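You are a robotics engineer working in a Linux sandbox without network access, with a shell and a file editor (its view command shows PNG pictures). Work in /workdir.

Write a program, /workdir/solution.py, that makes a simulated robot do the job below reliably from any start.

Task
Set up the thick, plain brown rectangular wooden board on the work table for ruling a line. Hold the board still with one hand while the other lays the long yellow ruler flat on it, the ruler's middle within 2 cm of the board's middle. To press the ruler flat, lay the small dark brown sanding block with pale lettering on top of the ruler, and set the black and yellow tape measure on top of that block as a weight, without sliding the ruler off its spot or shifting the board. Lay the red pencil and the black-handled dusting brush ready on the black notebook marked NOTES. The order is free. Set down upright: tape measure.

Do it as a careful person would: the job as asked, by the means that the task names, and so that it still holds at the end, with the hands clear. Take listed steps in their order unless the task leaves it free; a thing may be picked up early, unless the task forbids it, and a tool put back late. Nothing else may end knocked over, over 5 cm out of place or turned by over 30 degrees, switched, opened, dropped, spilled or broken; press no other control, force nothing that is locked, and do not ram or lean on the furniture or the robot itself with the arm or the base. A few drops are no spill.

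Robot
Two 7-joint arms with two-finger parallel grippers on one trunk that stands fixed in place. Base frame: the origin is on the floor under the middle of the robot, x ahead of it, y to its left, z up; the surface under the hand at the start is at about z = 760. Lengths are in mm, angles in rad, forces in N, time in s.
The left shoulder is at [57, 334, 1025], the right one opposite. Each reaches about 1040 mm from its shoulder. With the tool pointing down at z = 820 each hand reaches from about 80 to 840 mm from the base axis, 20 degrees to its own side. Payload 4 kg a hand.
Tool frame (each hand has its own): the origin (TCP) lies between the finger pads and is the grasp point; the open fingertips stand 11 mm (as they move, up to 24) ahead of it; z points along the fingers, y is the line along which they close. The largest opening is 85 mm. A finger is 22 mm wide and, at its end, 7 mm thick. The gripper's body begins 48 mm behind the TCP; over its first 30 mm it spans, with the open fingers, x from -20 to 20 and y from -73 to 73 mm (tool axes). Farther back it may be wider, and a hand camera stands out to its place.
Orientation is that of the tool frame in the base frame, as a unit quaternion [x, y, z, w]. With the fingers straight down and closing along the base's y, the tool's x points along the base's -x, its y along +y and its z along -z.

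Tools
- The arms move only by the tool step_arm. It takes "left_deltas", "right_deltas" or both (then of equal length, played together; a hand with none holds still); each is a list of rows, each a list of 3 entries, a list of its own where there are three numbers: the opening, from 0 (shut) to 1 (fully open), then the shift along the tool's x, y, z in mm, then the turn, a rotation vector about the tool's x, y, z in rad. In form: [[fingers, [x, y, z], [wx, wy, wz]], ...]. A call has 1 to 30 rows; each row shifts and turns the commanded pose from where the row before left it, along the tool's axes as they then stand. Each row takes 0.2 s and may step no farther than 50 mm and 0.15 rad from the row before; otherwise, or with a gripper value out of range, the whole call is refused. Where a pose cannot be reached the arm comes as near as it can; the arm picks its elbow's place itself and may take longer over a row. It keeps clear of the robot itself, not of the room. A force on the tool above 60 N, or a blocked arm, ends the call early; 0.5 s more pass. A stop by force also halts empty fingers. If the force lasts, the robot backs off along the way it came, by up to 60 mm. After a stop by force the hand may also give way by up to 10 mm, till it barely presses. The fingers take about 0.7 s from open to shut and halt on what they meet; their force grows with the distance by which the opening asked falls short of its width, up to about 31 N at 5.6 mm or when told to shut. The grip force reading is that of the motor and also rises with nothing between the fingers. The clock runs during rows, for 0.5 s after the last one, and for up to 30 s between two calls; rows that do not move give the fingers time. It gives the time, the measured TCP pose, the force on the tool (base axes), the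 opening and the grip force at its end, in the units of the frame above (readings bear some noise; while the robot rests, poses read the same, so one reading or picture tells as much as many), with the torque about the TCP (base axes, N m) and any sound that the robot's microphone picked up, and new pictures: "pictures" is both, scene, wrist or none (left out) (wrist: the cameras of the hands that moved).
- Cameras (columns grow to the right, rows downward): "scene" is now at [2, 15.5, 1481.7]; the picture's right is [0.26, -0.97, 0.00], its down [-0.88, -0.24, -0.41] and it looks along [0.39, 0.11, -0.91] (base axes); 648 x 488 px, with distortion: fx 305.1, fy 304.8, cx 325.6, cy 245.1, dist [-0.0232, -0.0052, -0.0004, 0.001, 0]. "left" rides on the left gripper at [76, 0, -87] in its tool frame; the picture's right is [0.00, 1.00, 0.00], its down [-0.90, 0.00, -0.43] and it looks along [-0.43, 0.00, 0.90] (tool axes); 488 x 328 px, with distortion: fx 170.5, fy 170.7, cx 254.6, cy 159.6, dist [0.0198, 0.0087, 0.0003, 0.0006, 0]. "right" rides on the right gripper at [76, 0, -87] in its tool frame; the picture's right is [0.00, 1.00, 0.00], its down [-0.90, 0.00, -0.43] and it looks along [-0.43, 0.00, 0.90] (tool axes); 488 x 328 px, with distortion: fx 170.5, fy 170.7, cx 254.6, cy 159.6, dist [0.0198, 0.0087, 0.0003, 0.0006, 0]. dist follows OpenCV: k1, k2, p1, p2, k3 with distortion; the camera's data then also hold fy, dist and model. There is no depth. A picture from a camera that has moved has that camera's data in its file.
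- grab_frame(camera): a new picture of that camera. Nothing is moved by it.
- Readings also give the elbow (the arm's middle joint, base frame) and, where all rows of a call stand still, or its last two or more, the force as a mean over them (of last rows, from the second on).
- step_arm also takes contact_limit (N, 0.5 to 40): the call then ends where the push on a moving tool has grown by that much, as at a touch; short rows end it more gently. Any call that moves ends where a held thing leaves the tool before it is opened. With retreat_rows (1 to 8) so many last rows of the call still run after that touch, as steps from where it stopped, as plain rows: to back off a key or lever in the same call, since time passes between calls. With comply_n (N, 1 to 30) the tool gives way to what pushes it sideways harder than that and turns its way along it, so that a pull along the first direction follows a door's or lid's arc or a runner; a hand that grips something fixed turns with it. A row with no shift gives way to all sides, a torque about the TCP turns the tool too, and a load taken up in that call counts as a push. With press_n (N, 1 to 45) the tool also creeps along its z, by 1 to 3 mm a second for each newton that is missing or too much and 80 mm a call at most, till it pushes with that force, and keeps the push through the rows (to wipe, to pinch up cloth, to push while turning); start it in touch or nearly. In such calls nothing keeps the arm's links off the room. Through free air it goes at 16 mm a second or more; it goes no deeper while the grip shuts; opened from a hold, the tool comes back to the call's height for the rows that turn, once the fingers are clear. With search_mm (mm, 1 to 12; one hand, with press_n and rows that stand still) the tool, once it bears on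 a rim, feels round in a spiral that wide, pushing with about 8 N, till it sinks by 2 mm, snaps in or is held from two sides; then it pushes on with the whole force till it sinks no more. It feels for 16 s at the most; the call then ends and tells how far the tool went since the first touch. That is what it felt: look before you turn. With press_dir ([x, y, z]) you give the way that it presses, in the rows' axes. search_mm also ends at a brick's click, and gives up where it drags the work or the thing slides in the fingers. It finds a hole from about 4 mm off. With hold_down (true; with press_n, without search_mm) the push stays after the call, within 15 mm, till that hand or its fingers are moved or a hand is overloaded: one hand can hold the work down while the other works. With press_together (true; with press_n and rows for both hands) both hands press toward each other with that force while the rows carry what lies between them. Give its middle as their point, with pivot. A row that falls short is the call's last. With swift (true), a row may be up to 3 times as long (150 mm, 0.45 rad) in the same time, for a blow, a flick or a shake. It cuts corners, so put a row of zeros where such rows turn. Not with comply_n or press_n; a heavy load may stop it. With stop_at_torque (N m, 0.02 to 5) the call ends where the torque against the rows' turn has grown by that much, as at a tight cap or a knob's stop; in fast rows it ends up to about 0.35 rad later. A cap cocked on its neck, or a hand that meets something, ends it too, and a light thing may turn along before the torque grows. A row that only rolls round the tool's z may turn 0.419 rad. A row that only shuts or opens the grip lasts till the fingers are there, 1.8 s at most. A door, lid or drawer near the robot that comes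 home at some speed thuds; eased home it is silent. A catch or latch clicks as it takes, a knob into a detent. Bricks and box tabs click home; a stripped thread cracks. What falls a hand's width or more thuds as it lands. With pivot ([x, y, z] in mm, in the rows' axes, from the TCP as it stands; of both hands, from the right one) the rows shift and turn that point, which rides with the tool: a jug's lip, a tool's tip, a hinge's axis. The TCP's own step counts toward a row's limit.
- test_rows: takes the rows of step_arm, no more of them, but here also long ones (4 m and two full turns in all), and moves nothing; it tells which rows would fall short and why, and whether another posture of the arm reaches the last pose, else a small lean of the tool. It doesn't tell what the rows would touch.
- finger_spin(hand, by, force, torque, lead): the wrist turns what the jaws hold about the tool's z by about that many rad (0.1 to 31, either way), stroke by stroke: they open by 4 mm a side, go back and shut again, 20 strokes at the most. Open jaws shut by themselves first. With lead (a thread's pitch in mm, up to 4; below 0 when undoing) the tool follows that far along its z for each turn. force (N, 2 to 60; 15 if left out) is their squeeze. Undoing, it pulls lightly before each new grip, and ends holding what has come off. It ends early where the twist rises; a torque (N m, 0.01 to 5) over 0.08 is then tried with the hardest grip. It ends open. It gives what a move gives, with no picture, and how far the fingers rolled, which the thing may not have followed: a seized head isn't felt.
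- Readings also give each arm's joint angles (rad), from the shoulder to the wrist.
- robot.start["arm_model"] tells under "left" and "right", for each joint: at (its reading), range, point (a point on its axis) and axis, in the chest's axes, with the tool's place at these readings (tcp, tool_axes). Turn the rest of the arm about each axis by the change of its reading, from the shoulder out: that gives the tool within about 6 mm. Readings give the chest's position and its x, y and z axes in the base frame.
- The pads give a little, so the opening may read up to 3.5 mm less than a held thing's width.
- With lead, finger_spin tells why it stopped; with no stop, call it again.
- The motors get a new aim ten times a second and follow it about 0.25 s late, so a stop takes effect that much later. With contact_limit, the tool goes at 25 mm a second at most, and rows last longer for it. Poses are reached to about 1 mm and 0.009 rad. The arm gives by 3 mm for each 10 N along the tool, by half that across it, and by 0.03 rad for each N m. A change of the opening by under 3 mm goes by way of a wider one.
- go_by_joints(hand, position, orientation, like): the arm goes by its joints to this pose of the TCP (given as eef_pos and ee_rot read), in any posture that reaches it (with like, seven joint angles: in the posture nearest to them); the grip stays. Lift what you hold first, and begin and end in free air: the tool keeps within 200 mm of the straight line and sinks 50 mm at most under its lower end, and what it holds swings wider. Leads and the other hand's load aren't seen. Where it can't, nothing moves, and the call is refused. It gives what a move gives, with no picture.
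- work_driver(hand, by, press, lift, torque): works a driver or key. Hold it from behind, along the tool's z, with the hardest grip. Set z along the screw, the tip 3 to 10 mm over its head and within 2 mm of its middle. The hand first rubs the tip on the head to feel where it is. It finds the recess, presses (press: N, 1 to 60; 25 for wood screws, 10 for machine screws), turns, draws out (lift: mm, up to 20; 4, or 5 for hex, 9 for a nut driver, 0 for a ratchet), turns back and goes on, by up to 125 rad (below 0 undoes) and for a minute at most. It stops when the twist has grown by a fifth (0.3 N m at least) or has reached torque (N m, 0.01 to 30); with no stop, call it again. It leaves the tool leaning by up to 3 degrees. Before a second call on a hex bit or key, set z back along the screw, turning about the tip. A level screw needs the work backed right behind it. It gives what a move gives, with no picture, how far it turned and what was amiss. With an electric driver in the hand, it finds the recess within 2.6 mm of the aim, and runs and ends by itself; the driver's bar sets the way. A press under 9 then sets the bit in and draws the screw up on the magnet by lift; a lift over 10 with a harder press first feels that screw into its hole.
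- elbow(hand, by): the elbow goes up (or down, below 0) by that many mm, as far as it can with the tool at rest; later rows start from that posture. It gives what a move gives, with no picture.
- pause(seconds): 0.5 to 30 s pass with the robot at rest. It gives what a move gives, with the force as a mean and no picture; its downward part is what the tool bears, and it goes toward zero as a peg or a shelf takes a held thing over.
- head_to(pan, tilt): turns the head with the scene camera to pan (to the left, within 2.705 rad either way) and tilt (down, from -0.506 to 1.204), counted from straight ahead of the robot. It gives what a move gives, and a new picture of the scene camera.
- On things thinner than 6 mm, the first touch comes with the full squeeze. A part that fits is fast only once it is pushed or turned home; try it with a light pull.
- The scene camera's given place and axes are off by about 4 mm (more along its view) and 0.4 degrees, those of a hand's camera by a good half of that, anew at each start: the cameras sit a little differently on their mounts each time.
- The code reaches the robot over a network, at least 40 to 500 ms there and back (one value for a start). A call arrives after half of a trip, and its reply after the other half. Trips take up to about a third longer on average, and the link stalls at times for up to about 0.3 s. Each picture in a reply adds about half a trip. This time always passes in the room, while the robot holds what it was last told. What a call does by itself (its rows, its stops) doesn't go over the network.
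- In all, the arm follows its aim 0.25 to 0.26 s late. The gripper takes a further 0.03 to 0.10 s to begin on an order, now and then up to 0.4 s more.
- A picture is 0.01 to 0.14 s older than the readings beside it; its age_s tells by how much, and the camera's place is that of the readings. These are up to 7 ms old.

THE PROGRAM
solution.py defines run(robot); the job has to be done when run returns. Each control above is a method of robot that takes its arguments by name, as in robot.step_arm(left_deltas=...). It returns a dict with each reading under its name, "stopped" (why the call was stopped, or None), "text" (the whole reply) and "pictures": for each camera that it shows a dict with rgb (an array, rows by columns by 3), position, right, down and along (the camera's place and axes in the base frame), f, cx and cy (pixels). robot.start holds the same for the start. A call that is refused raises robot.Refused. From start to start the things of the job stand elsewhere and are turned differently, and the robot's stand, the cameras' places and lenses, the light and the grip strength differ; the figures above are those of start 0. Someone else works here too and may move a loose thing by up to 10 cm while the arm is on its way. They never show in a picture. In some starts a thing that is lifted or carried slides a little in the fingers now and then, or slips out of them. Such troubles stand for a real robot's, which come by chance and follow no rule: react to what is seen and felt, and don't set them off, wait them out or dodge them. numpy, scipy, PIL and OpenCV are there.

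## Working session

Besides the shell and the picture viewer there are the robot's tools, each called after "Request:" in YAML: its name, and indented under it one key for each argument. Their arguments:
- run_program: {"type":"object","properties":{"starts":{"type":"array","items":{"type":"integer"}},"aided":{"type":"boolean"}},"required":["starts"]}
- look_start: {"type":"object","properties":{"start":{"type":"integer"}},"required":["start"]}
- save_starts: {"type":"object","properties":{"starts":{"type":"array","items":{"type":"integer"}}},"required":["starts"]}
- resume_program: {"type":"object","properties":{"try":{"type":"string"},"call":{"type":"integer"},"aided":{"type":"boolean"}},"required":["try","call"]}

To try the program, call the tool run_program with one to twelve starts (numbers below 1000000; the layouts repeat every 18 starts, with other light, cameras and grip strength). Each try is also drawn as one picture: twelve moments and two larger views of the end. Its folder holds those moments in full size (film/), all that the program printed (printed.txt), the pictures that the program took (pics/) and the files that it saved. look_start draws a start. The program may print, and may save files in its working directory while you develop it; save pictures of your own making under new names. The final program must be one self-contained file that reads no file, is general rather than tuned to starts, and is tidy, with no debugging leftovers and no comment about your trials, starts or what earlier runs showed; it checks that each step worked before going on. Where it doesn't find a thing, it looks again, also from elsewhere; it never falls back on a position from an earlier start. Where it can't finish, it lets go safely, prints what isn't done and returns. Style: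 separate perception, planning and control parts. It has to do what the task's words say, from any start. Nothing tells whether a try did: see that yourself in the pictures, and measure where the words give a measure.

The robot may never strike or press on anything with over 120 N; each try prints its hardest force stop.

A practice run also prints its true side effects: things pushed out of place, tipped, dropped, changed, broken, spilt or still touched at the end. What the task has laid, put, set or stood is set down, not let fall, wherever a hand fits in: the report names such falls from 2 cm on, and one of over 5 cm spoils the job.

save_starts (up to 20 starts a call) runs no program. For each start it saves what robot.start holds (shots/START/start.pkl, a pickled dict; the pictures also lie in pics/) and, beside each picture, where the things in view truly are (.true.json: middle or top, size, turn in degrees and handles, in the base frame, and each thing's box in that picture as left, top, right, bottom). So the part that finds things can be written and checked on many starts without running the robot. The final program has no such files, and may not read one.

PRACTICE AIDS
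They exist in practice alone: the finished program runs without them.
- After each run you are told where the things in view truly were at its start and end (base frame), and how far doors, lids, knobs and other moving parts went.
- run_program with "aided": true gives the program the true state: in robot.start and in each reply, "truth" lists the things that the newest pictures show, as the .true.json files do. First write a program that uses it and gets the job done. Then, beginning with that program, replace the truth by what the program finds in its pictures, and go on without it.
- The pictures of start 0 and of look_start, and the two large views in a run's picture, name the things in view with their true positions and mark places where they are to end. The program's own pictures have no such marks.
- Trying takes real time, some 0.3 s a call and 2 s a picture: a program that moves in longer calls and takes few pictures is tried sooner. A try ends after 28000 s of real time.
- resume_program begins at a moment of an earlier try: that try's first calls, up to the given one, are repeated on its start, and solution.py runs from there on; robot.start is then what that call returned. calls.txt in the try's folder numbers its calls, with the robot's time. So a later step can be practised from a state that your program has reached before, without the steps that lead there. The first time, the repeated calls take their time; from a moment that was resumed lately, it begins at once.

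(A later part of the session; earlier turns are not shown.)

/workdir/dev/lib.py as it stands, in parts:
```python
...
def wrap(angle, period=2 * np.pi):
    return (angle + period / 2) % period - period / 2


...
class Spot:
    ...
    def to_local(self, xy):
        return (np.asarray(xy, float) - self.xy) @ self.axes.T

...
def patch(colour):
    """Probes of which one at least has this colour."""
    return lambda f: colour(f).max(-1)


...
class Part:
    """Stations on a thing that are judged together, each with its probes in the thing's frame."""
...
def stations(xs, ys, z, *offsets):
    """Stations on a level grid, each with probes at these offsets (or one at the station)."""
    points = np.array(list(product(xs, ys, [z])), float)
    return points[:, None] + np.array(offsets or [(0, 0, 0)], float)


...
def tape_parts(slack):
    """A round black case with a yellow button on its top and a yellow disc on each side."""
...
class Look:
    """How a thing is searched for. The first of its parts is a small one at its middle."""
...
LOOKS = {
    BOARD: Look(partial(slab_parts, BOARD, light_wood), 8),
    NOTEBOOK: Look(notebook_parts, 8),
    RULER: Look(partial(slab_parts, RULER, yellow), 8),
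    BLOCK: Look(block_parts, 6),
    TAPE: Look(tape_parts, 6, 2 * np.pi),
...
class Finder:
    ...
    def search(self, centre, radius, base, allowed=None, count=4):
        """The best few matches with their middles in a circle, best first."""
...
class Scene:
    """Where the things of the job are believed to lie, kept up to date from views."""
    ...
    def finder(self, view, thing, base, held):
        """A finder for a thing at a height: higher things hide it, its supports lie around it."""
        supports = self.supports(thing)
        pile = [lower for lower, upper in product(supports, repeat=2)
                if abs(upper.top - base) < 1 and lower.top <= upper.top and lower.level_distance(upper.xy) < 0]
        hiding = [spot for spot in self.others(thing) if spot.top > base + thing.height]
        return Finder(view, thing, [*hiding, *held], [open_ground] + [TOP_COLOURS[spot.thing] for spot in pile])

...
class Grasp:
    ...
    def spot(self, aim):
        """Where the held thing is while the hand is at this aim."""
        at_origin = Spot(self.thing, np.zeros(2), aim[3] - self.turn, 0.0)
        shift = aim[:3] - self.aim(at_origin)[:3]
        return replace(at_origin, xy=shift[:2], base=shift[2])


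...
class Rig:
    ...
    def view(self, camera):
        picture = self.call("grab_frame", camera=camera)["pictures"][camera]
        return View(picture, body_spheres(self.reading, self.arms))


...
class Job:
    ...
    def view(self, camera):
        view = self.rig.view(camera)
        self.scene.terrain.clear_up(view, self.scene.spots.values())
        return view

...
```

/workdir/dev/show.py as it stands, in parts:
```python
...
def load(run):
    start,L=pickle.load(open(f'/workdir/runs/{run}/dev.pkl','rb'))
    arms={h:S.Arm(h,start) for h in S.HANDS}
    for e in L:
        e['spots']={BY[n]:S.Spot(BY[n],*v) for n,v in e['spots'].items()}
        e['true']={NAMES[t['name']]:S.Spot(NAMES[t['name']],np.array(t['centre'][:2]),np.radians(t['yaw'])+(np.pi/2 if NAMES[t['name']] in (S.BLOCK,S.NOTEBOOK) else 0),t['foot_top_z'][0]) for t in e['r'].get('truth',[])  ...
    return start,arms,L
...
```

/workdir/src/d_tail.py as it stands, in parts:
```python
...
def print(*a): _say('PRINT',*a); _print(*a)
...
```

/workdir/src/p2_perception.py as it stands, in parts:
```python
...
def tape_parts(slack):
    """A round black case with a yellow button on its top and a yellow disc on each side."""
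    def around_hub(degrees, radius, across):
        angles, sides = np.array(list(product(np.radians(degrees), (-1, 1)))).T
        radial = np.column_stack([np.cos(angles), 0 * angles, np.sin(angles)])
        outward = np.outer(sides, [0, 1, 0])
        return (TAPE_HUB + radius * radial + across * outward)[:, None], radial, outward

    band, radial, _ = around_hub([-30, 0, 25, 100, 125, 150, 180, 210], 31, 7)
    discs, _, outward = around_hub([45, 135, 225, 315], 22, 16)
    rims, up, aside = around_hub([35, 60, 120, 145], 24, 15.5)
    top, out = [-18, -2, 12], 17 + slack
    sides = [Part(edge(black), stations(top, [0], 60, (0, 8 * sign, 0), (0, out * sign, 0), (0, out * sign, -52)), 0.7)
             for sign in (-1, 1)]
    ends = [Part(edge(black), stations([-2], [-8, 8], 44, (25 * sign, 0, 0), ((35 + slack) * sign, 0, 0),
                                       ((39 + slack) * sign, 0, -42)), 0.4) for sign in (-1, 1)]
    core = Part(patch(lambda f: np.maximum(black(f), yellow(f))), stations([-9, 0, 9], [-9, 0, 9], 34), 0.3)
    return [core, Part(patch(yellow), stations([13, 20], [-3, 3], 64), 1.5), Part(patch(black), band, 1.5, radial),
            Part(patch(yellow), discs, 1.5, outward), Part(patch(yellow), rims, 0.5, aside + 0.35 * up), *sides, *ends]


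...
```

Request:
resume_program:
  try: "026_start208"
  call: 128
  aided: true

```text
start 208: the program ran to its end; ended at 628 s after 255 calls; force stops 0; side effects: tape measure tipped; picture: runs/029_start208/film.png
truly, at the start (base frame, mm): ruler middle [309.0, 332.0, 761.0], turned -90.0 degrees; mahogany blank middle [385.0, 44.0, 775.0], turned 81.0 degrees; sanding block middle [885.0, -430.0, 766.0], turned -86.0 degrees; tape measure middle [439.0, 317.0, 793.0], turned -107.0 degrees; pencil middle [299.0, -206.0, 764.0], turned -94.0 degrees; notebook middle [490.0, -216.0, 766.0], turned 33.0 degrees; dusting brush middle [747.0, 7.0, 771.0], turned -15.0 degrees; long hex key middle [735.0, 183.0, 766.0], turned -67.0 degrees; wrench case lid middle [720.0, 207.0, 765.0], turned to 180.0 degrees (shut 0.0, open 180.0); guitar pick middle [719.0, 213.0, 764.0], turned -85.0 degrees; long hex bit middle [775.0, 180.0, 783.0], turned -90.0 degrees; oil spray button middle [760.0, -300.0, 877.0], slid to -0.0 (shut 0.0, open 5.0); long hex bit middle [783.0, 180.0, 783.0], turned -90.0 degrees; long hex bit middle [791.0, 180.0, 783.0], turned -90.0 degrees; microfibre cloth middle [691.0, -244.0, 778.0], its own corners [[621.0, -185.0, 793.0], [637.0, -317.0, 763.0], [778.0, -259.0, 777.0], [742.0, -193.0, 786.0]], 43% lying open; sanitiser lid middle [704.0, 324.0, 781.0], turned to -0.0 degrees (shut 0.0, open 100.0)
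truly, at the end (base frame, mm): ruler middle [385.0, 43.0, 791.0], turned -99.0 degrees; mahogany blank middle [385.0, 44.0, 775.0], turned 81.0 degrees; sanding block middle [384.0, 47.0, 799.0], turned -10.0 degrees; tape measure middle [487.0, 647.0, 776.0], turned 44.0 degrees; pencil middle [469.0, -219.0, 777.0], turned -57.0 degrees; notebook middle [490.0, -216.0, 766.0], turned 33.0 degrees; dusting brush middle [516.0, -203.0, 784.0], turned -58.0 degrees
truly, parts that move: wrench case lid turns from 0 (shut) to 180 (open) degrees: 180 at the start, 180 to 180 on the way, 180 at the end; oil spray button slides from 0 (shut) to 5 (open) mm: -0 at the start, -0 to -0 on the way, -0 at the end; sanitiser lid turns from 0 (shut) to 100 (open) degrees: -0 at the start, -0 to -0 on the way, -0 at the end; winder chuck turns from 0 (shut) to 360 (open) degrees: -0 at the start, -0 to -0 on the way, -0 at the end; file case lid turns from 0 (shut) to 180 (open) degrees: 180 at the start, 180 to 180 on the way, 180 at the end; sanitiser start button slides from 0 (shut) to 1 (open) mm: -0 at the start, -0 to -0 on the way, -0 at the end; sixth tuning peg turns from 0 (shut) to 360 (open) degrees: 0 at the start, 0 to 0 on the way, 0 at the end; fourth tuning peg turns from 0 (shut) to 360 (open) degrees: 0 at the start, 0 to 0 on the way, 0 at the end
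Setback: the tape measure is not where it was.
Setback: the toppled tape measure is out of reach.
Setback: the toppled tape measure is out of reach.
Setback: the left hand did not get through.
Setback: the toppled tape measure has moved.
Setback: there is no way to move the toppled tape measure.
Setback: there is no way to move the toppled tape measure.
Setback: the toppled tape measure has moved.
Setback: there is no way to move the toppled tape measure.
Setback: the toppled tape measure has moved.
Setback: there is no way to move the toppled tape measure.
Setback: the toppled tape measure has moved.
Setback: there is no way to move the toppled tape measure.
Setback: the toppled tape measure has moved.
Setback: there is no way to move the toppled tape measure.
Setback: the toppled tape measure has moved.
Setback: there is no way to move the toppled tape measure.
Setback: the toppled tape measure has moved.
Setback: there is no way to move the toppled tape measure.
Setback: the toppled tape measure has moved.
Setback: there is no way to move the toppled tape measure.
Setback: the toppled tape measure has moved.
Setback: there is no way to move the toppled tape measure.
Setback: the toppled tape measure has moved.
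Setback: the sanding block slipped out of the fingers.
Not done: the tape measure is not seen to lie on the sanding block.
```

```bash
cd /workdir && cat > dev/ev_tape.py <<'E'
"""Errors and scores of the upright tape measure in saved pictures, for variants of its look."""
import sys,glob,os,pickle; sys.path[:0]=['/workdir/dev']
import lib as S, show, numpy as np
from dataclasses import replace
np.set_printoptions(suppress=True,linewidth=220,precision=2)
def variant(xs,z):
    def parts(slack):
        p=S.tape_parts(slack); p[1]=S.Part(S.patch(S.yellow),S.stations(xs,[-3,3],z),1.5); return p
    return S.Look(parts,6,2*np.pi)
V=[variant([13,20],64),variant([17,24],62),variant([19,26],60),variant([20,26],63)]
res={}
for d in sorted(sum([glob.glob('/workdir/runs/'+g) for g in sys.argv[1:]],[])):
    if not os.path.exists(d+'/dev.pkl'): continue
    start,arms,L=show.load(os.path.basename(d))
    for i,e in enumerate(L):
        if S.TAPE not in e['true'] or e['held']: continue
        t=[t for t in e['r']['truth'] if t['name']=='tape measure'][0]; tr=e['true'][S.TAPE]
        if t['tilt']>5 or (e['camera']!='scene' and np.hypot(*(tr.xy-e['r'][e['camera']+'_eef_pos'][:2]))>100): continue
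        v=show.view(e,arms); sc=S.Scene(); sc.spots=dict(e['true'])
        for k,look in enumerate(V):
            S.LOOKS[S.TAPE]=look
            s=sc.finder(v,S.TAPE,tr.base,()).search(tr.xy,30,tr.base,count=2)[0]
            if s.seen>0.8: res.setdefault((e['camera']=='scene',k),[]).append([*tr.to_local(s.spot.xy),np.degrees(S.wrap(s.spot.yaw-tr.yaw,np.pi)),s.fit,abs(S.wrap(s.spot.yaw-tr.yaw))>1.5])
for k,r in sorted(res.items()):
    r=np.array(r,float); print(k,len(r),'mean',r.mean(0),'sd',r.std(0)[:3],'max',np.abs(r).max(0)[:3],'least',np.sort(r[:,3])[:4])
E
python3 dev/ev_tape.py '026_start20[0134567]' '021*' '019*'
```

```text
(False, 0) 112 mean [ 3.49 -0.05 -0.81  0.93  0.  ] sd [2.51 1.77 2.64] max [9.29 4.57 7.06] least [0.85 0.85 0.86 0.86]
(False, 1) 112 mean [ 2.04 -0.13 -0.67  0.94  0.  ] sd [3.44 1.71 2.52] max [8.87 4.2  7.23] least [0.85 0.87 0.88 0.88]
(False, 2) 112 mean [ 1.34 -0.07 -0.94  0.94  0.  ] sd [3.46 1.72 2.53] max [7.84 4.16 7.63] least [0.86 0.88 0.88 0.88]
(False, 3) 112 mean [ 0.59 -0.15 -0.95  0.94  0.  ] sd [4.35 1.73 2.58] max [8.13 4.37 8.88] least [0.85 0.89 0.89 0.9 ]
(True, 0) 42 mean [ 1.98 -1.27 -1.05  0.88  0.  ] sd [4.48 4.98 3.79] max [13.51 12.37 10.71] least [0.79 0.79 0.8  0.82]
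(True, 1) 42 mean [ 1.   -1.31 -0.83  0.88  0.  ] sd [4.38 4.95 3.71] max [13.52 12.29 13.26] least [0.79 0.79 0.8  0.82]
(True, 2) 42 mean [ 0.65 -1.23 -0.76  0.88  0.  ] sd [4.44 4.95 3.71] max [13.61 12.21 10.3 ] least [0.79 0.79 0.8  0.82]
(True, 3) 42 mean [ 0.38 -1.45 -0.95  0.88  0.  ] sd [4.52 4.86 3.66] max [13.52 11.95 10.66] least [0.79 0.79 0.8  0.82]
```

```bash
cd /workdir && sed -i 's/stations(\[13, 20\], \[-3, 3\], 64)/stations([19, 26], [-3, 3], 60)/' src/p2_perception.py && cut -c1-190 runs/029_start208/log.txt | sed -n 9,200p | grep -v -E "near (board|ruler|pencil|notebo|dustin|sandin)" | awk '!/CANNOT/ || n++<5' | head -64
```

```text
[ 304.4 #3] PLAN tape measure 1.5 left [0. 0. 0. 0.] to [385. 330.] 180 760.0 hold None
[ 323.2 #5] pic 1 left
[ 323.2 #5]   near tape m [414.  76.] 180 z790 sc 0.78 seen 1.00 fit 0.78 ERR [-18.9 -26.6] -80 dz 2 tilt 94
[ 323.2 #5]   FORM topple [441.  52.] 350 z790 sc 0.96 seen 1.00 fit 0.96 ERR [0.5 4.1] -90 dz 2 tilt 94
[ 323.2 #5] PRINT Setback: the tape measure is not where it was.
[ 323.2 #5] PLAN toppled tape measure 7.7 left [3.14 0.   0.   0.  ] to [481. 532.] 135 760.0 hold None
[ 328.6 #7] pic 2 left
[ 328.6 #7]   near topple [443.  53.] 350 z790 sc 0.95 seen 1.00 fit 0.95 ERR [-1.   5.6] -90 dz 2 tilt 94
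[ 332.3 #9] pic 3 left
[ 332.3 #9]   near topple [443.  53.] 349 z790 sc 0.98 seen 1.00 fit 0.98 ERR [-1.4  5.7] 89 dz 2 tilt 94
[ 339.8 #11] touch left -0.4 [-0.35 -0.11  0.01 -0.   -0.  ]
[ 342.8 #13] fingers left 0 -> 71.7 39.3
[ 342.8 #13] path 610 top 50
[ 358.3 #17] touch left 1.3 [-1.42 -0.28  0.01  0.   -0.  ]
[ 359.5 #18] fingers left 85.0 -> 85.2 0.0
[ 362.7 #21] pic 4 left
[ 362.7 #21]   near topple [482. 531.] 133 z760 sc 0.93 seen 1.00 fit 0.93 ERR [1.2 4.6] 87 dz 0 tilt 90
[ 362.7 #21] PLAN toppled tape measure 2.5 left [ 0.   -0.95  0.    0.  ] to [482. 531.] 133 760.0 hold None
[ 372.7 #24] pic 5 left
[ 372.7 #24]   near topple [478. 526.] 292 z760 sc 0.94 seen 1.00 fit 0.94 ERR [-4.5  3.7] 66 dz 0 tilt 90
[ 377.4 #25] SHORT  far as the arm can: row 10 (row 10: joint 4 at its end (1 is at the shoulder); short by 11.0 mm and 0.14 rad) right_eef_pos: [275.9, -666.5, 1050.4] right_ee_rot: [0.877,
[ 377.4 #25] MISSED left [-79.94  93.7   54.78  -1.62   0.     0.  ] [-1.94  1.23 -1.46  2.53 -0.66 -0.82  1.68]
[ 377.4 #25] PRINT Setback: the toppled tape measure is out of reach.
[ 379.1 #26] PLAN toppled tape measure 2.1 left [0. 0. 0. 0.] to [478. 646.] 135 760.0 hold None
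[ 384.9 #28] pic 6 left
[ 384.9 #28]   near topple [481. 530.] 134 z760 sc 0.92 seen 1.00 fit 0.92 ERR [0.1 4.2] 88 dz 0 tilt 90
[ 391.3 #29] SHORT r as the arm can: row 20 (row 20: joint 6, 7 at its end (1 is at the shoulder); short by 5.0 mm and 0.122 rad) right_eef_pos: [276.0, -666.5, 1050.4] right_ee_rot: [0.877,
[ 391.3 #29] MISSED left [ 0.41 -0.88  8.14  0.22 -0.    0.  ] [-1.03  1.64 -2.05  1.71 -1.57 -2.05  3.06]
[ 391.3 #29] PRINT Setback: the toppled tape measure is out of reach.
[ 393.0 #30] PLAN toppled tape measure 1.9 left [3.14 0.   0.   0.  ] to [481. 650.] 135 760.0 hold None
[ 395.1 #31] SHORT far as the arm can: row 1 (row 1: joint 6, 7 at its end (1 is at the shoulder); short by 12.0 mm and 0.0 rad) right_eef_pos: [276.0, -666.5, 1050.5] right_ee_rot: [0.877, 
[ 395.1 #31] MISSED left [  0.81  -1.28 -18.06  -2.91  -0.    -0.  ] [-1.03  1.49 -2.07  1.63 -1.7  -2.06  3.06]
[ 395.1 #31] PRINT Setback: the left hand did not get through.
[ 395.1 #31] CANNOT left [481.07 649.91 780.44   2.36   0.24   0.  ]
[ 395.1 #31] CANNOT left [480.91 650.06 780.44   2.36  -0.24   0.  ]
[ 395.1 #31] CANNOT left [480.99 649.98 778.26   2.36   0.     0.  ]
[ 395.1 #31] PLAN toppled tape measure 2.2 left [3.14 0.24 0.   0.  ] to [481. 650.] 135 760.0 hold None
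[ 402.5 #33] pic 7 left
[ 402.5 #33]   near topple [482. 525.] 258 z760 sc 0.91 seen 1.00 fit 0.91 ERR [-2.8  0.5] 32 dz 0 tilt 90
[ 402.5 #33] PRINT Setback: the toppled tape measure has moved.
[ 402.5 #33] CANNOT left [481.81 645.25 780.44   2.36   0.24   0.  ]
[ 402.5 #33] CANNOT left [481.66 645.4  780.44   2.36  -0.24   0.  ]
[ 402.5 #33] PRINT Setback: there is no way to move the toppled tape measure.
[ 402.5 #33] FIND toppled tape measure
[ 409.2 #35] pic 8 left
[ 409.2 #35]   near topple [483. 530.] 137 z760 sc 0.95 seen 1.00 fit 0.95 ERR [1.4 2.5] -89 dz 0 tilt 90
[ 409.2 #35] PLAN toppled tape measure 2.2 left [3.14 0.24 0.   0.  ] to [483. 650.] 135 760.0 hold None
[ 415.0 #37] pic 9 left
[ 415.0 #37]   near topple [482. 533.] 135 z760 sc 0.89 seen 1.00 fit 0.89 ERR [3. 5.] 89 dz 0 tilt 90
[ 417.6 #39] pic 10 left
[ 417.6 #39]   near topple [480. 530.] 137 z760 sc 0.97 seen 1.00 fit 0.97 ERR [-0.8  4.9] -89 dz 0 tilt 90
[ 424.4 #41] touch left -0.2 [ 0.7  -0.3   0.   -0.01  0.  ]
[ 427.1 #43] fingers left 0 -> 71.9 39.1
[ 427.1 #43] path 135 top 17
[ 434.6 #46] touch left 0.6 [ 0.47 -0.45 -0.    0.    0.  ]
[ 435.8 #47] fingers left 85.0 -> 85.2 0.0
[ 439.2 #50] pic 11 left
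[ 439.2 #50]   near topple [484. 643.] 251 z760 sc 0.93 seen 1.00 fit 0.93 ERR [-5.1 -0.8] 27 dz 0 tilt 90
[ 439.2 #50] PRINT Setback: there is no way to move the toppled tape measure.
[ 439.2 #50] FIND toppled tape measure
[ 446.0 #52] pic 12 left
[ 446.0 #52]   near topple [486. 649.] 134 z760 sc 1.00 seen 1.00 fit 1.00 ERR [0.6 2. ] -90 dz 0 tilt 90
[ 446.0 #52] PLAN toppled tape measure 1.5 left [3.14 0.24 0.   0.  ] to [486. 649.] 135 760.0 hold None
[ 451.5 #54] pic 13 left
```

View /workdir/runs/029_start208/film.png

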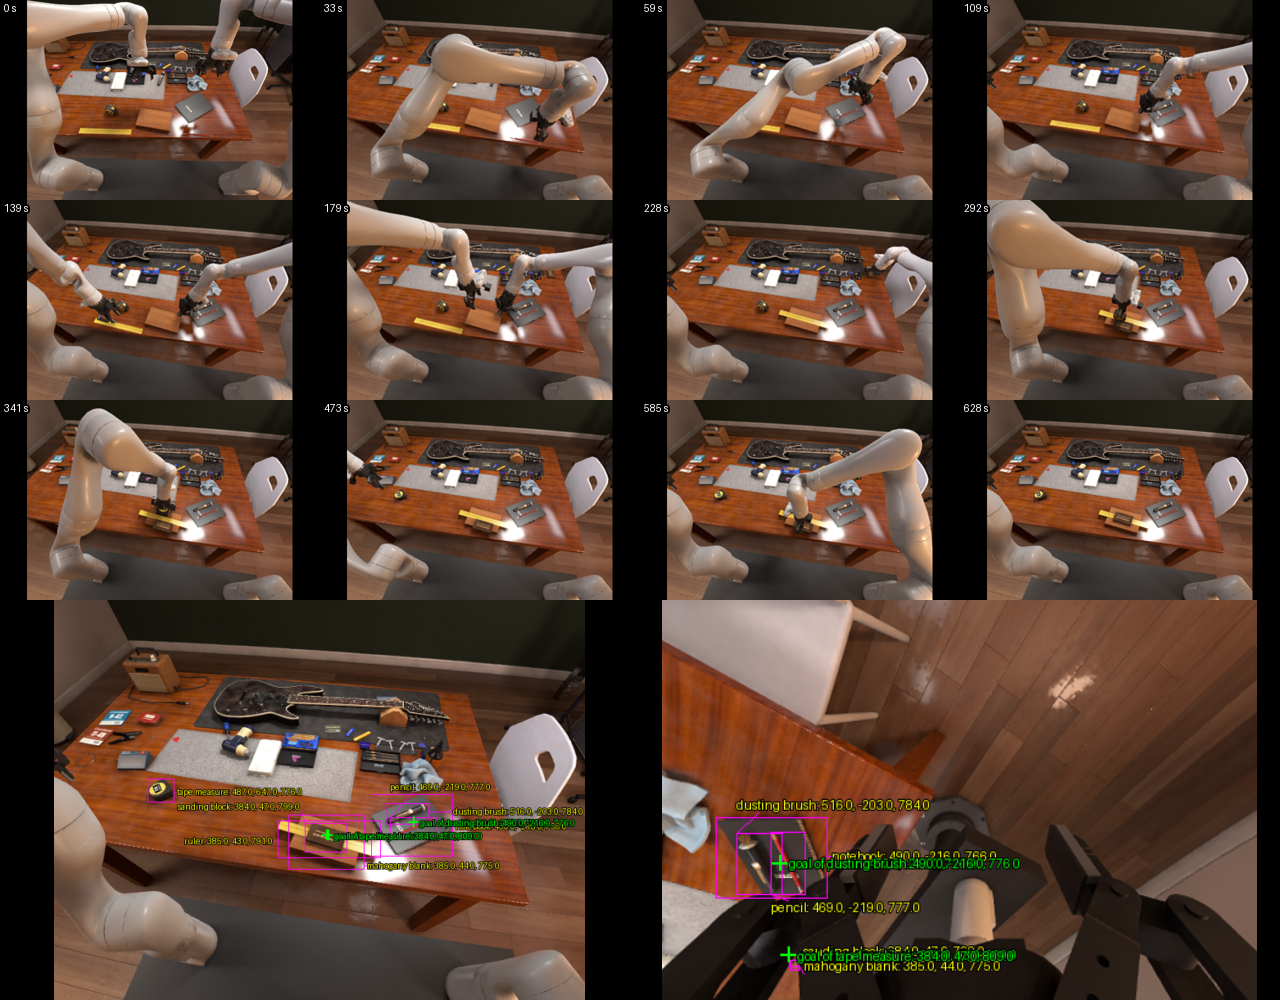

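```bash
cd /workdir && wc -l src/p*.py && cat src/p1_model.py
```

```text
  281 src/p1_model.py
  590 src/p2_perception.py
  433 src/p3_planning.py
  129 src/p4_control.py
  410 src/p5_job.py
 1843 total
"""Sets up a board for ruling a line, and lays a pencil and a brush on a notebook.

The parts are: the model of things and robot, perception, planning, control, and the job
that ties them together. Lengths are in mm, angles in rad, places in the base frame.
"""
from collections import Counter
from dataclasses import dataclass, field, replace
from functools import partial
from itertools import product

import cv2
import numpy as np
from scipy.ndimage import gaussian_filter1d
from scipy.sparse import csr_matrix
from scipy.sparse.csgraph import dijkstra
from scipy.spatial.transform import Rotation

# ======================================================================================
# Model: the things of the job and the robot's body
# ======================================================================================

TABLE_Z = 760.0
TRAVEL_HEIGHT = 150.0           # of empty fingers above the table; clears the tallest things on it
HANDS = ("left", "right")
SIDE = {"left": 1.0, "right": -1.0}
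OTHER = {"left": "right", "right": "left"}
FULL_OPENING = 85.0
HAND_LENGTH = 310.0             # from the wrist's centre to the TCP
UP = np.array([0.0, 0.0, 1.0])


@dataclass(frozen=True)
class Thing:
    """A thing of the job, with the size of the box around it."""
    name: str
    length: float
    width: float
    height: float


BOARD = Thing("board", 200, 120, 30)
NOTEBOOK = Thing("notebook", 210, 155, 13)
RULER = Thing("ruler", 312, 34, 3)
BLOCK = Thing("sanding block", 110, 60, 13)
TAPE = Thing("tape measure", 72, 32, 67)
PENCIL = Thing("pencil", 172, 8, 8)
BRUSH = Thing("dusting brush", 155, 22, 24)
THINGS = (BOARD, NOTEBOOK, RULER, BLOCK, TAPE, PENCIL, BRUSH)
TOPPLED = Thing("toppled tape measure", 68, 72, 32)     # its length runs from its foot to its top
OTHER_FORM = {TAPE: TOPPLED, TOPPLED: TAPE}
GOES_ON = {PENCIL: NOTEBOOK, BRUSH: NOTEBOOK, RULER: BOARD, BLOCK: RULER, TAPE: BLOCK}   # in working order


def foundation(thing):
    """The thing at the bottom of the pile to which a thing belongs."""
    return foundation(GOES_ON[thing]) if thing in GOES_ON else thing


def direction(angle):
    """The level unit vector (or vectors) at this angle from the base's x."""
    return np.stack([np.cos(angle), np.sin(angle)], -1)


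def wrap(angle, period=2 * np.pi):
    return (angle + period / 2) % period - period / 2


@dataclass(frozen=True, eq=False)
class Spot:
    """Where a thing lies: its middle, the way of its length, the height of its underside."""
    thing: Thing
    xy: np.ndarray
    yaw: float
    base: float = TABLE_Z

    @property
    def top(self):
        return self.base + self.thing.height

    @property
    def axes(self):
        return direction(np.array([self.yaw, self.yaw + np.pi / 2]))

    def to_base(self, local):
        return self.xy + np.asarray(local, float) @ self.axes

    def to_local(self, xy):
        return (np.asarray(xy, float) - self.xy) @ self.axes.T

    def outline(self, step=None):
        """The corners of the footprint or, with a step, points all round it."""
        half = np.array([self.thing.length, self.thing.width]) / 2
        corners = half * np.array([[1, 1], [-1, 1], [-1, -1], [1, -1]])
        if step:
            corners = np.vstack([np.linspace(a, b, int(np.linalg.norm(b - a) / step) + 2)
                                 for a, b in zip(corners, np.roll(corners, -1, 0))])
        return self.to_base(corners)

    def corners(self, margin=0.0):
        """The eight corners of the box around the thing, widened by a margin."""
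        half = np.array([self.thing.length, self.thing.width]) / 2 + margin
        return np.array([[*self.to_base(half * signs), z] for *signs, z
                         in product((-1, 1), (-1, 1), (self.base, self.top))])

    def level_distance(self, xy):
        """How far points lie outside the footprint (negative inside)."""
        over = np.abs(self.to_local(xy)) - np.array([self.thing.length, self.thing.width]) / 2
        return np.linalg.norm(np.maximum(over, 0), axis=-1) + np.minimum(over.max(-1), 0)

    def distance(self, points):
        """How far points in space lie from the thing, which counts as solid down to the table."""
        level, above = self.level_distance(points[..., :2]), points[..., 2] - self.top
        return (np.hypot(np.maximum(level, 0), np.maximum(above, 0))
                + np.minimum(np.maximum(level, above), 0))

    def carried(self, before, after):
        """This spot, taken along by a thing that went from one spot to another."""
        return replace(self, xy=after.to_base(before.to_local(self.xy)), yaw=self.yaw + after.yaw - before.yaw,
                       base=self.base + after.base - before.base)

    def shift_from(self, other):
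        """The most that a point on the thing's axis lies away from its place at another spot."""
        turn = abs(wrap(self.yaw - other.yaw, np.pi))
        return np.linalg.norm(self.xy - other.xy) + turn * min(self.thing.length / 2, 60)


# An aim is a pose of a hand: x, y, z of the TCP, heading, tilt, roll. With no tilt and roll
# the fingers point down and the tool's -x points along the heading. A tilt turns the tool
# about the line along which the fingers close; below zero it lifts the camera's side.

def tool_axes(aim):
    """The tool's rotation matrix at an aim, or the matrices at an array of aims."""
    aim = np.asarray(aim, float)
    angles = (aim[..., [3, 5, 4]] * [1, 1, -1]).reshape(-1, 3)
    matrices = Rotation.from_euler("ZXY", angles).as_matrix() * [-1, 1, -1]
    return matrices.reshape(aim.shape[:-1] + (3, 3))


def shifted(aim, shift):
    return np.asarray(aim, float) + np.concatenate([shift, np.zeros(3)])


def carried_aim(aim, before, after):
    """An aim, taken along by a thing that went from one spot to another."""
    return np.array([*after.to_base(before.to_local(aim[:2])), aim[2], aim[3] + after.yaw - before.yaw, *aim[4:]])


def tip_length(opening):
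    """How far the fingertips stand ahead of the TCP at an opening."""
    return np.interp(opening, [0, 12, 25, 38, 51, 68, 85], [24.2, 24.3, 24, 22.9, 20.6, 16.6, 10.9])


def hand_spheres(opening):
    """The hand as spheres (x, y, z, radius) in the tool frame; the first twelve are the pads."""
    tip, half = tip_length(opening), opening / 2
    pairs = list(product((-1, 1), repeat=2))
    spheres = [(7 * i, j * (half + r), tip - back, r)
               for back, r in ((4, 4), (17, 5), (30, 6)) for i, j in pairs]
    spheres += [(7 * i, j * (half + 16), tip - 46, 14) for i, j in pairs]
    spheres += [(5 * i, j * (half / 2 + 40), -72, 15) for i, j in pairs]
    spheres += [(0, 0, -68, 24), (0, 0, -112, 40), (0, 0, -160, 41),         # palm
                (82, 0, -98, 23), (-45, 0, -100, 22),                        # camera, back box
                (60, -25, -152, 26), (60, 25, -152, 26),                     # sensor bar
                (0, 0, -210, 44), (0, 0, -260, 48), (0, 0, -HAND_LENGTH, 55)]
    return np.array(spheres, float)


def with_radii(centres, radii):
    return np.concatenate([centres, np.broadcast_to(radii, centres.shape[:-1])[..., None]], -1)


def place_spheres(aim, spheres):
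    """Tool-frame spheres in the base frame, at an aim or at each of an array of aims."""
    aim = np.asarray(aim, float)
    return with_radii(aim[..., None, :3] + spheres[:, :3] @ np.swapaxes(tool_axes(aim), -1, -2), spheres[:, 3])


def sphere_gaps(sets, others):
    """The least gap between each of some sets of spheres and one set of others."""
    sets, gaps = np.float32(sets), np.inf
    x, y, z, radii = np.ascontiguousarray(np.moveaxis(sets, -1, 0))
    for other in np.float32(others):
        apart = np.sqrt((x - other[0]) ** 2 + (y - other[1]) ** 2 + (z - other[2]) ** 2)
        gaps = np.minimum(gaps, apart - other[3])
    return (gaps - radii).min(-1)


class Arm:
    """What one arm can reach, judged by the wrist's place relative to the shoulder."""
    NEAREST, FARTHEST = 256.0, 721.0
    TWIST_LIMIT = 2.55          # of the last joint, with room for the elbow's own choice
    ELBOW_RISE, LINK_RADIUS = 400.0, 62.0

    def __init__(self, hand, start):
        self.hand, self.side = hand, SIDE[hand]
        points = np.array(start["arm_model"][hand]["point"], float)
        chest, axes = np.array(start["chest position"]), np.array(start["chest axes"])
        self.shoulder = chest + np.array([*points[0, :2], points[1, 2]]) @ axes

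    def to_wrist(self, aim):
        aim = np.asarray(aim, float)
        return aim[..., :3] - HAND_LENGTH * tool_axes(aim)[..., 2] - self.shoulder

    def azimuth(self, aim):
        wrist = self.to_wrist(aim)
        return np.arctan2(wrist[..., 1], wrist[..., 0])

    def twist(self, aim):
        """About the angle of the last joint at an aim, with the elbow up."""
        return wrap(np.pi - self.side * (np.asarray(aim)[..., 3] - self.azimuth(aim)))

    def unwound(self, aim, twist=0.0):
        """The same pose, with the full turns in its heading that put the last joint near twist."""
        aim = np.array(aim, float)
        wanted = self.azimuth(aim) + self.side * (np.pi - twist)
        aim[..., 3] = wanted + wrap(aim[..., 3] - wanted)
        return aim

    def within_reach(self, aim):
        """The aim, moved level if it is out of reach or would stand the upper arm on end."""
        wrist = self.to_wrist(aim)
        radius = np.linalg.norm(wrist[:2])
        least = self.NEAREST + 0.25 * max(0, wrist[2] - 100)
        most = np.sqrt(self.FARTHEST ** 2 - wrist[2] ** 2)
        return shifted(aim, [*(wrist[:2] * (np.clip(radius, least, most) / radius - 1)), 0])

    def overlook(self, aim, spot):
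        """An aim above another from which the hand's camera sees a spot and its surroundings."""
        z = tool_axes(aim)[:, 2]
        rise = max(TABLE_Z + TRAVEL_HEIGHT - spot.base, 120, 0.6 * spot.thing.length)
        return self.within_reach(shifted(aim, z * rise / z[2]))

    def plumb_overlook(self, heading, spot):
        """The like, straight over the spot's middle."""
        return self.overlook([*spot.xy, spot.top + 20, heading, 0, 0], spot)

    def rest_aim(self):
        """Where the hand waits, clear of the work and of the head's view of it."""
        azimuth = self.side * 1.0
        return self.unwound([*(self.shoulder[:2] + 400 * direction(azimuth)), TABLE_Z + 290, azimuth + np.pi, 0, 0])

    def route(self, start, goal):
        """Waypoints for the empty hand: up over all things, across and down, all within reach."""
        goal = self.unwound(goal)
        ends = [shifted(aim, max(0, TABLE_Z + TRAVEL_HEIGHT + 24 - aim[2]) * UP) for aim in (start, goal)]
        return [self.within_reach(aim) for aim in np.linspace(*ends, 9)] + [goal]

    def spheres(self, aim, in_hand):
        """The given tool-frame spheres at an aim, and the links as if they ran level at the elbow's height."""
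        links = self.shoulder + np.linspace(0, 1, 9)[:, None] * self.to_wrist(aim)[..., None, :] * [1, 1, 0]
        links = with_radii(links + self.ELBOW_RISE * UP, self.LINK_RADIUS)
        return np.concatenate([place_spheres(aim, in_hand), links], -2)

    def swing_strain(self, spot):
        """A cost for leaning far to both ends of a thing, which only goes well across the arm at a middle reach."""
        x, y = spot.xy - self.shoulder[:2]
        return ((np.hypot(x, y) - 540) / 60) ** 2 + ((abs(wrap(spot.yaw - np.arctan2(y, x))) - 1.75) / 0.25) ** 2

    def strain(self, aim):
        """A cost for being near the arm's limits; infinite beyond them."""
        stretch, twist = np.linalg.norm(self.to_wrist(aim), axis=-1), np.abs(self.twist(aim))
        room = np.minimum(stretch - self.NEAREST, self.FARTHEST - stretch)
        cost = np.maximum(0, 1 - room / 25) * 0.4 + 0.1 * twist + np.maximum(0, twist - 1.9)
        return np.where((room < 0) | (twist > self.TWIST_LIMIT), np.inf, cost)


def body_spheres(reading, arms):
    """Both arms with their hands as spheres (x, y, z, radius) in the base frame."""
    spheres = []
    for hand, arm in arms.items():
        axes = Rotation.from_quat(reading[f"{hand}_ee_rot"]).as_matrix()
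        own = hand_spheres(reading[f"{hand}_width"])
        pivots = np.array([(14 * i, 16 * j, -66, 9) for i, j in product((-1, 1), repeat=2)])
        knuckles = np.linspace(own[8:12] + [0, 0, -16, 2], pivots, 5).reshape(-1, 4)
        own = np.vstack([own, (own[:16] + own[4:20]) / 2, knuckles])
        own[:, :3] = reading[f"{hand}_eef_pos"] + own[:, :3] @ axes.T
        wrist, elbow = reading[f"{hand}_eef_pos"] - HAND_LENGTH * axes[:, 2], reading[f"{hand}_elbow"]
        joints = [wrist, elbow, arm.shoulder, arm.shoulder - 300 * UP]
        links = np.vstack([np.linspace(a, b, 9) for a, b in zip(joints, joints[1:])])
        spheres += [own + [0, 0, 0, 2], with_radii(links, arm.LINK_RADIUS)]
    return np.vstack(spheres)
```

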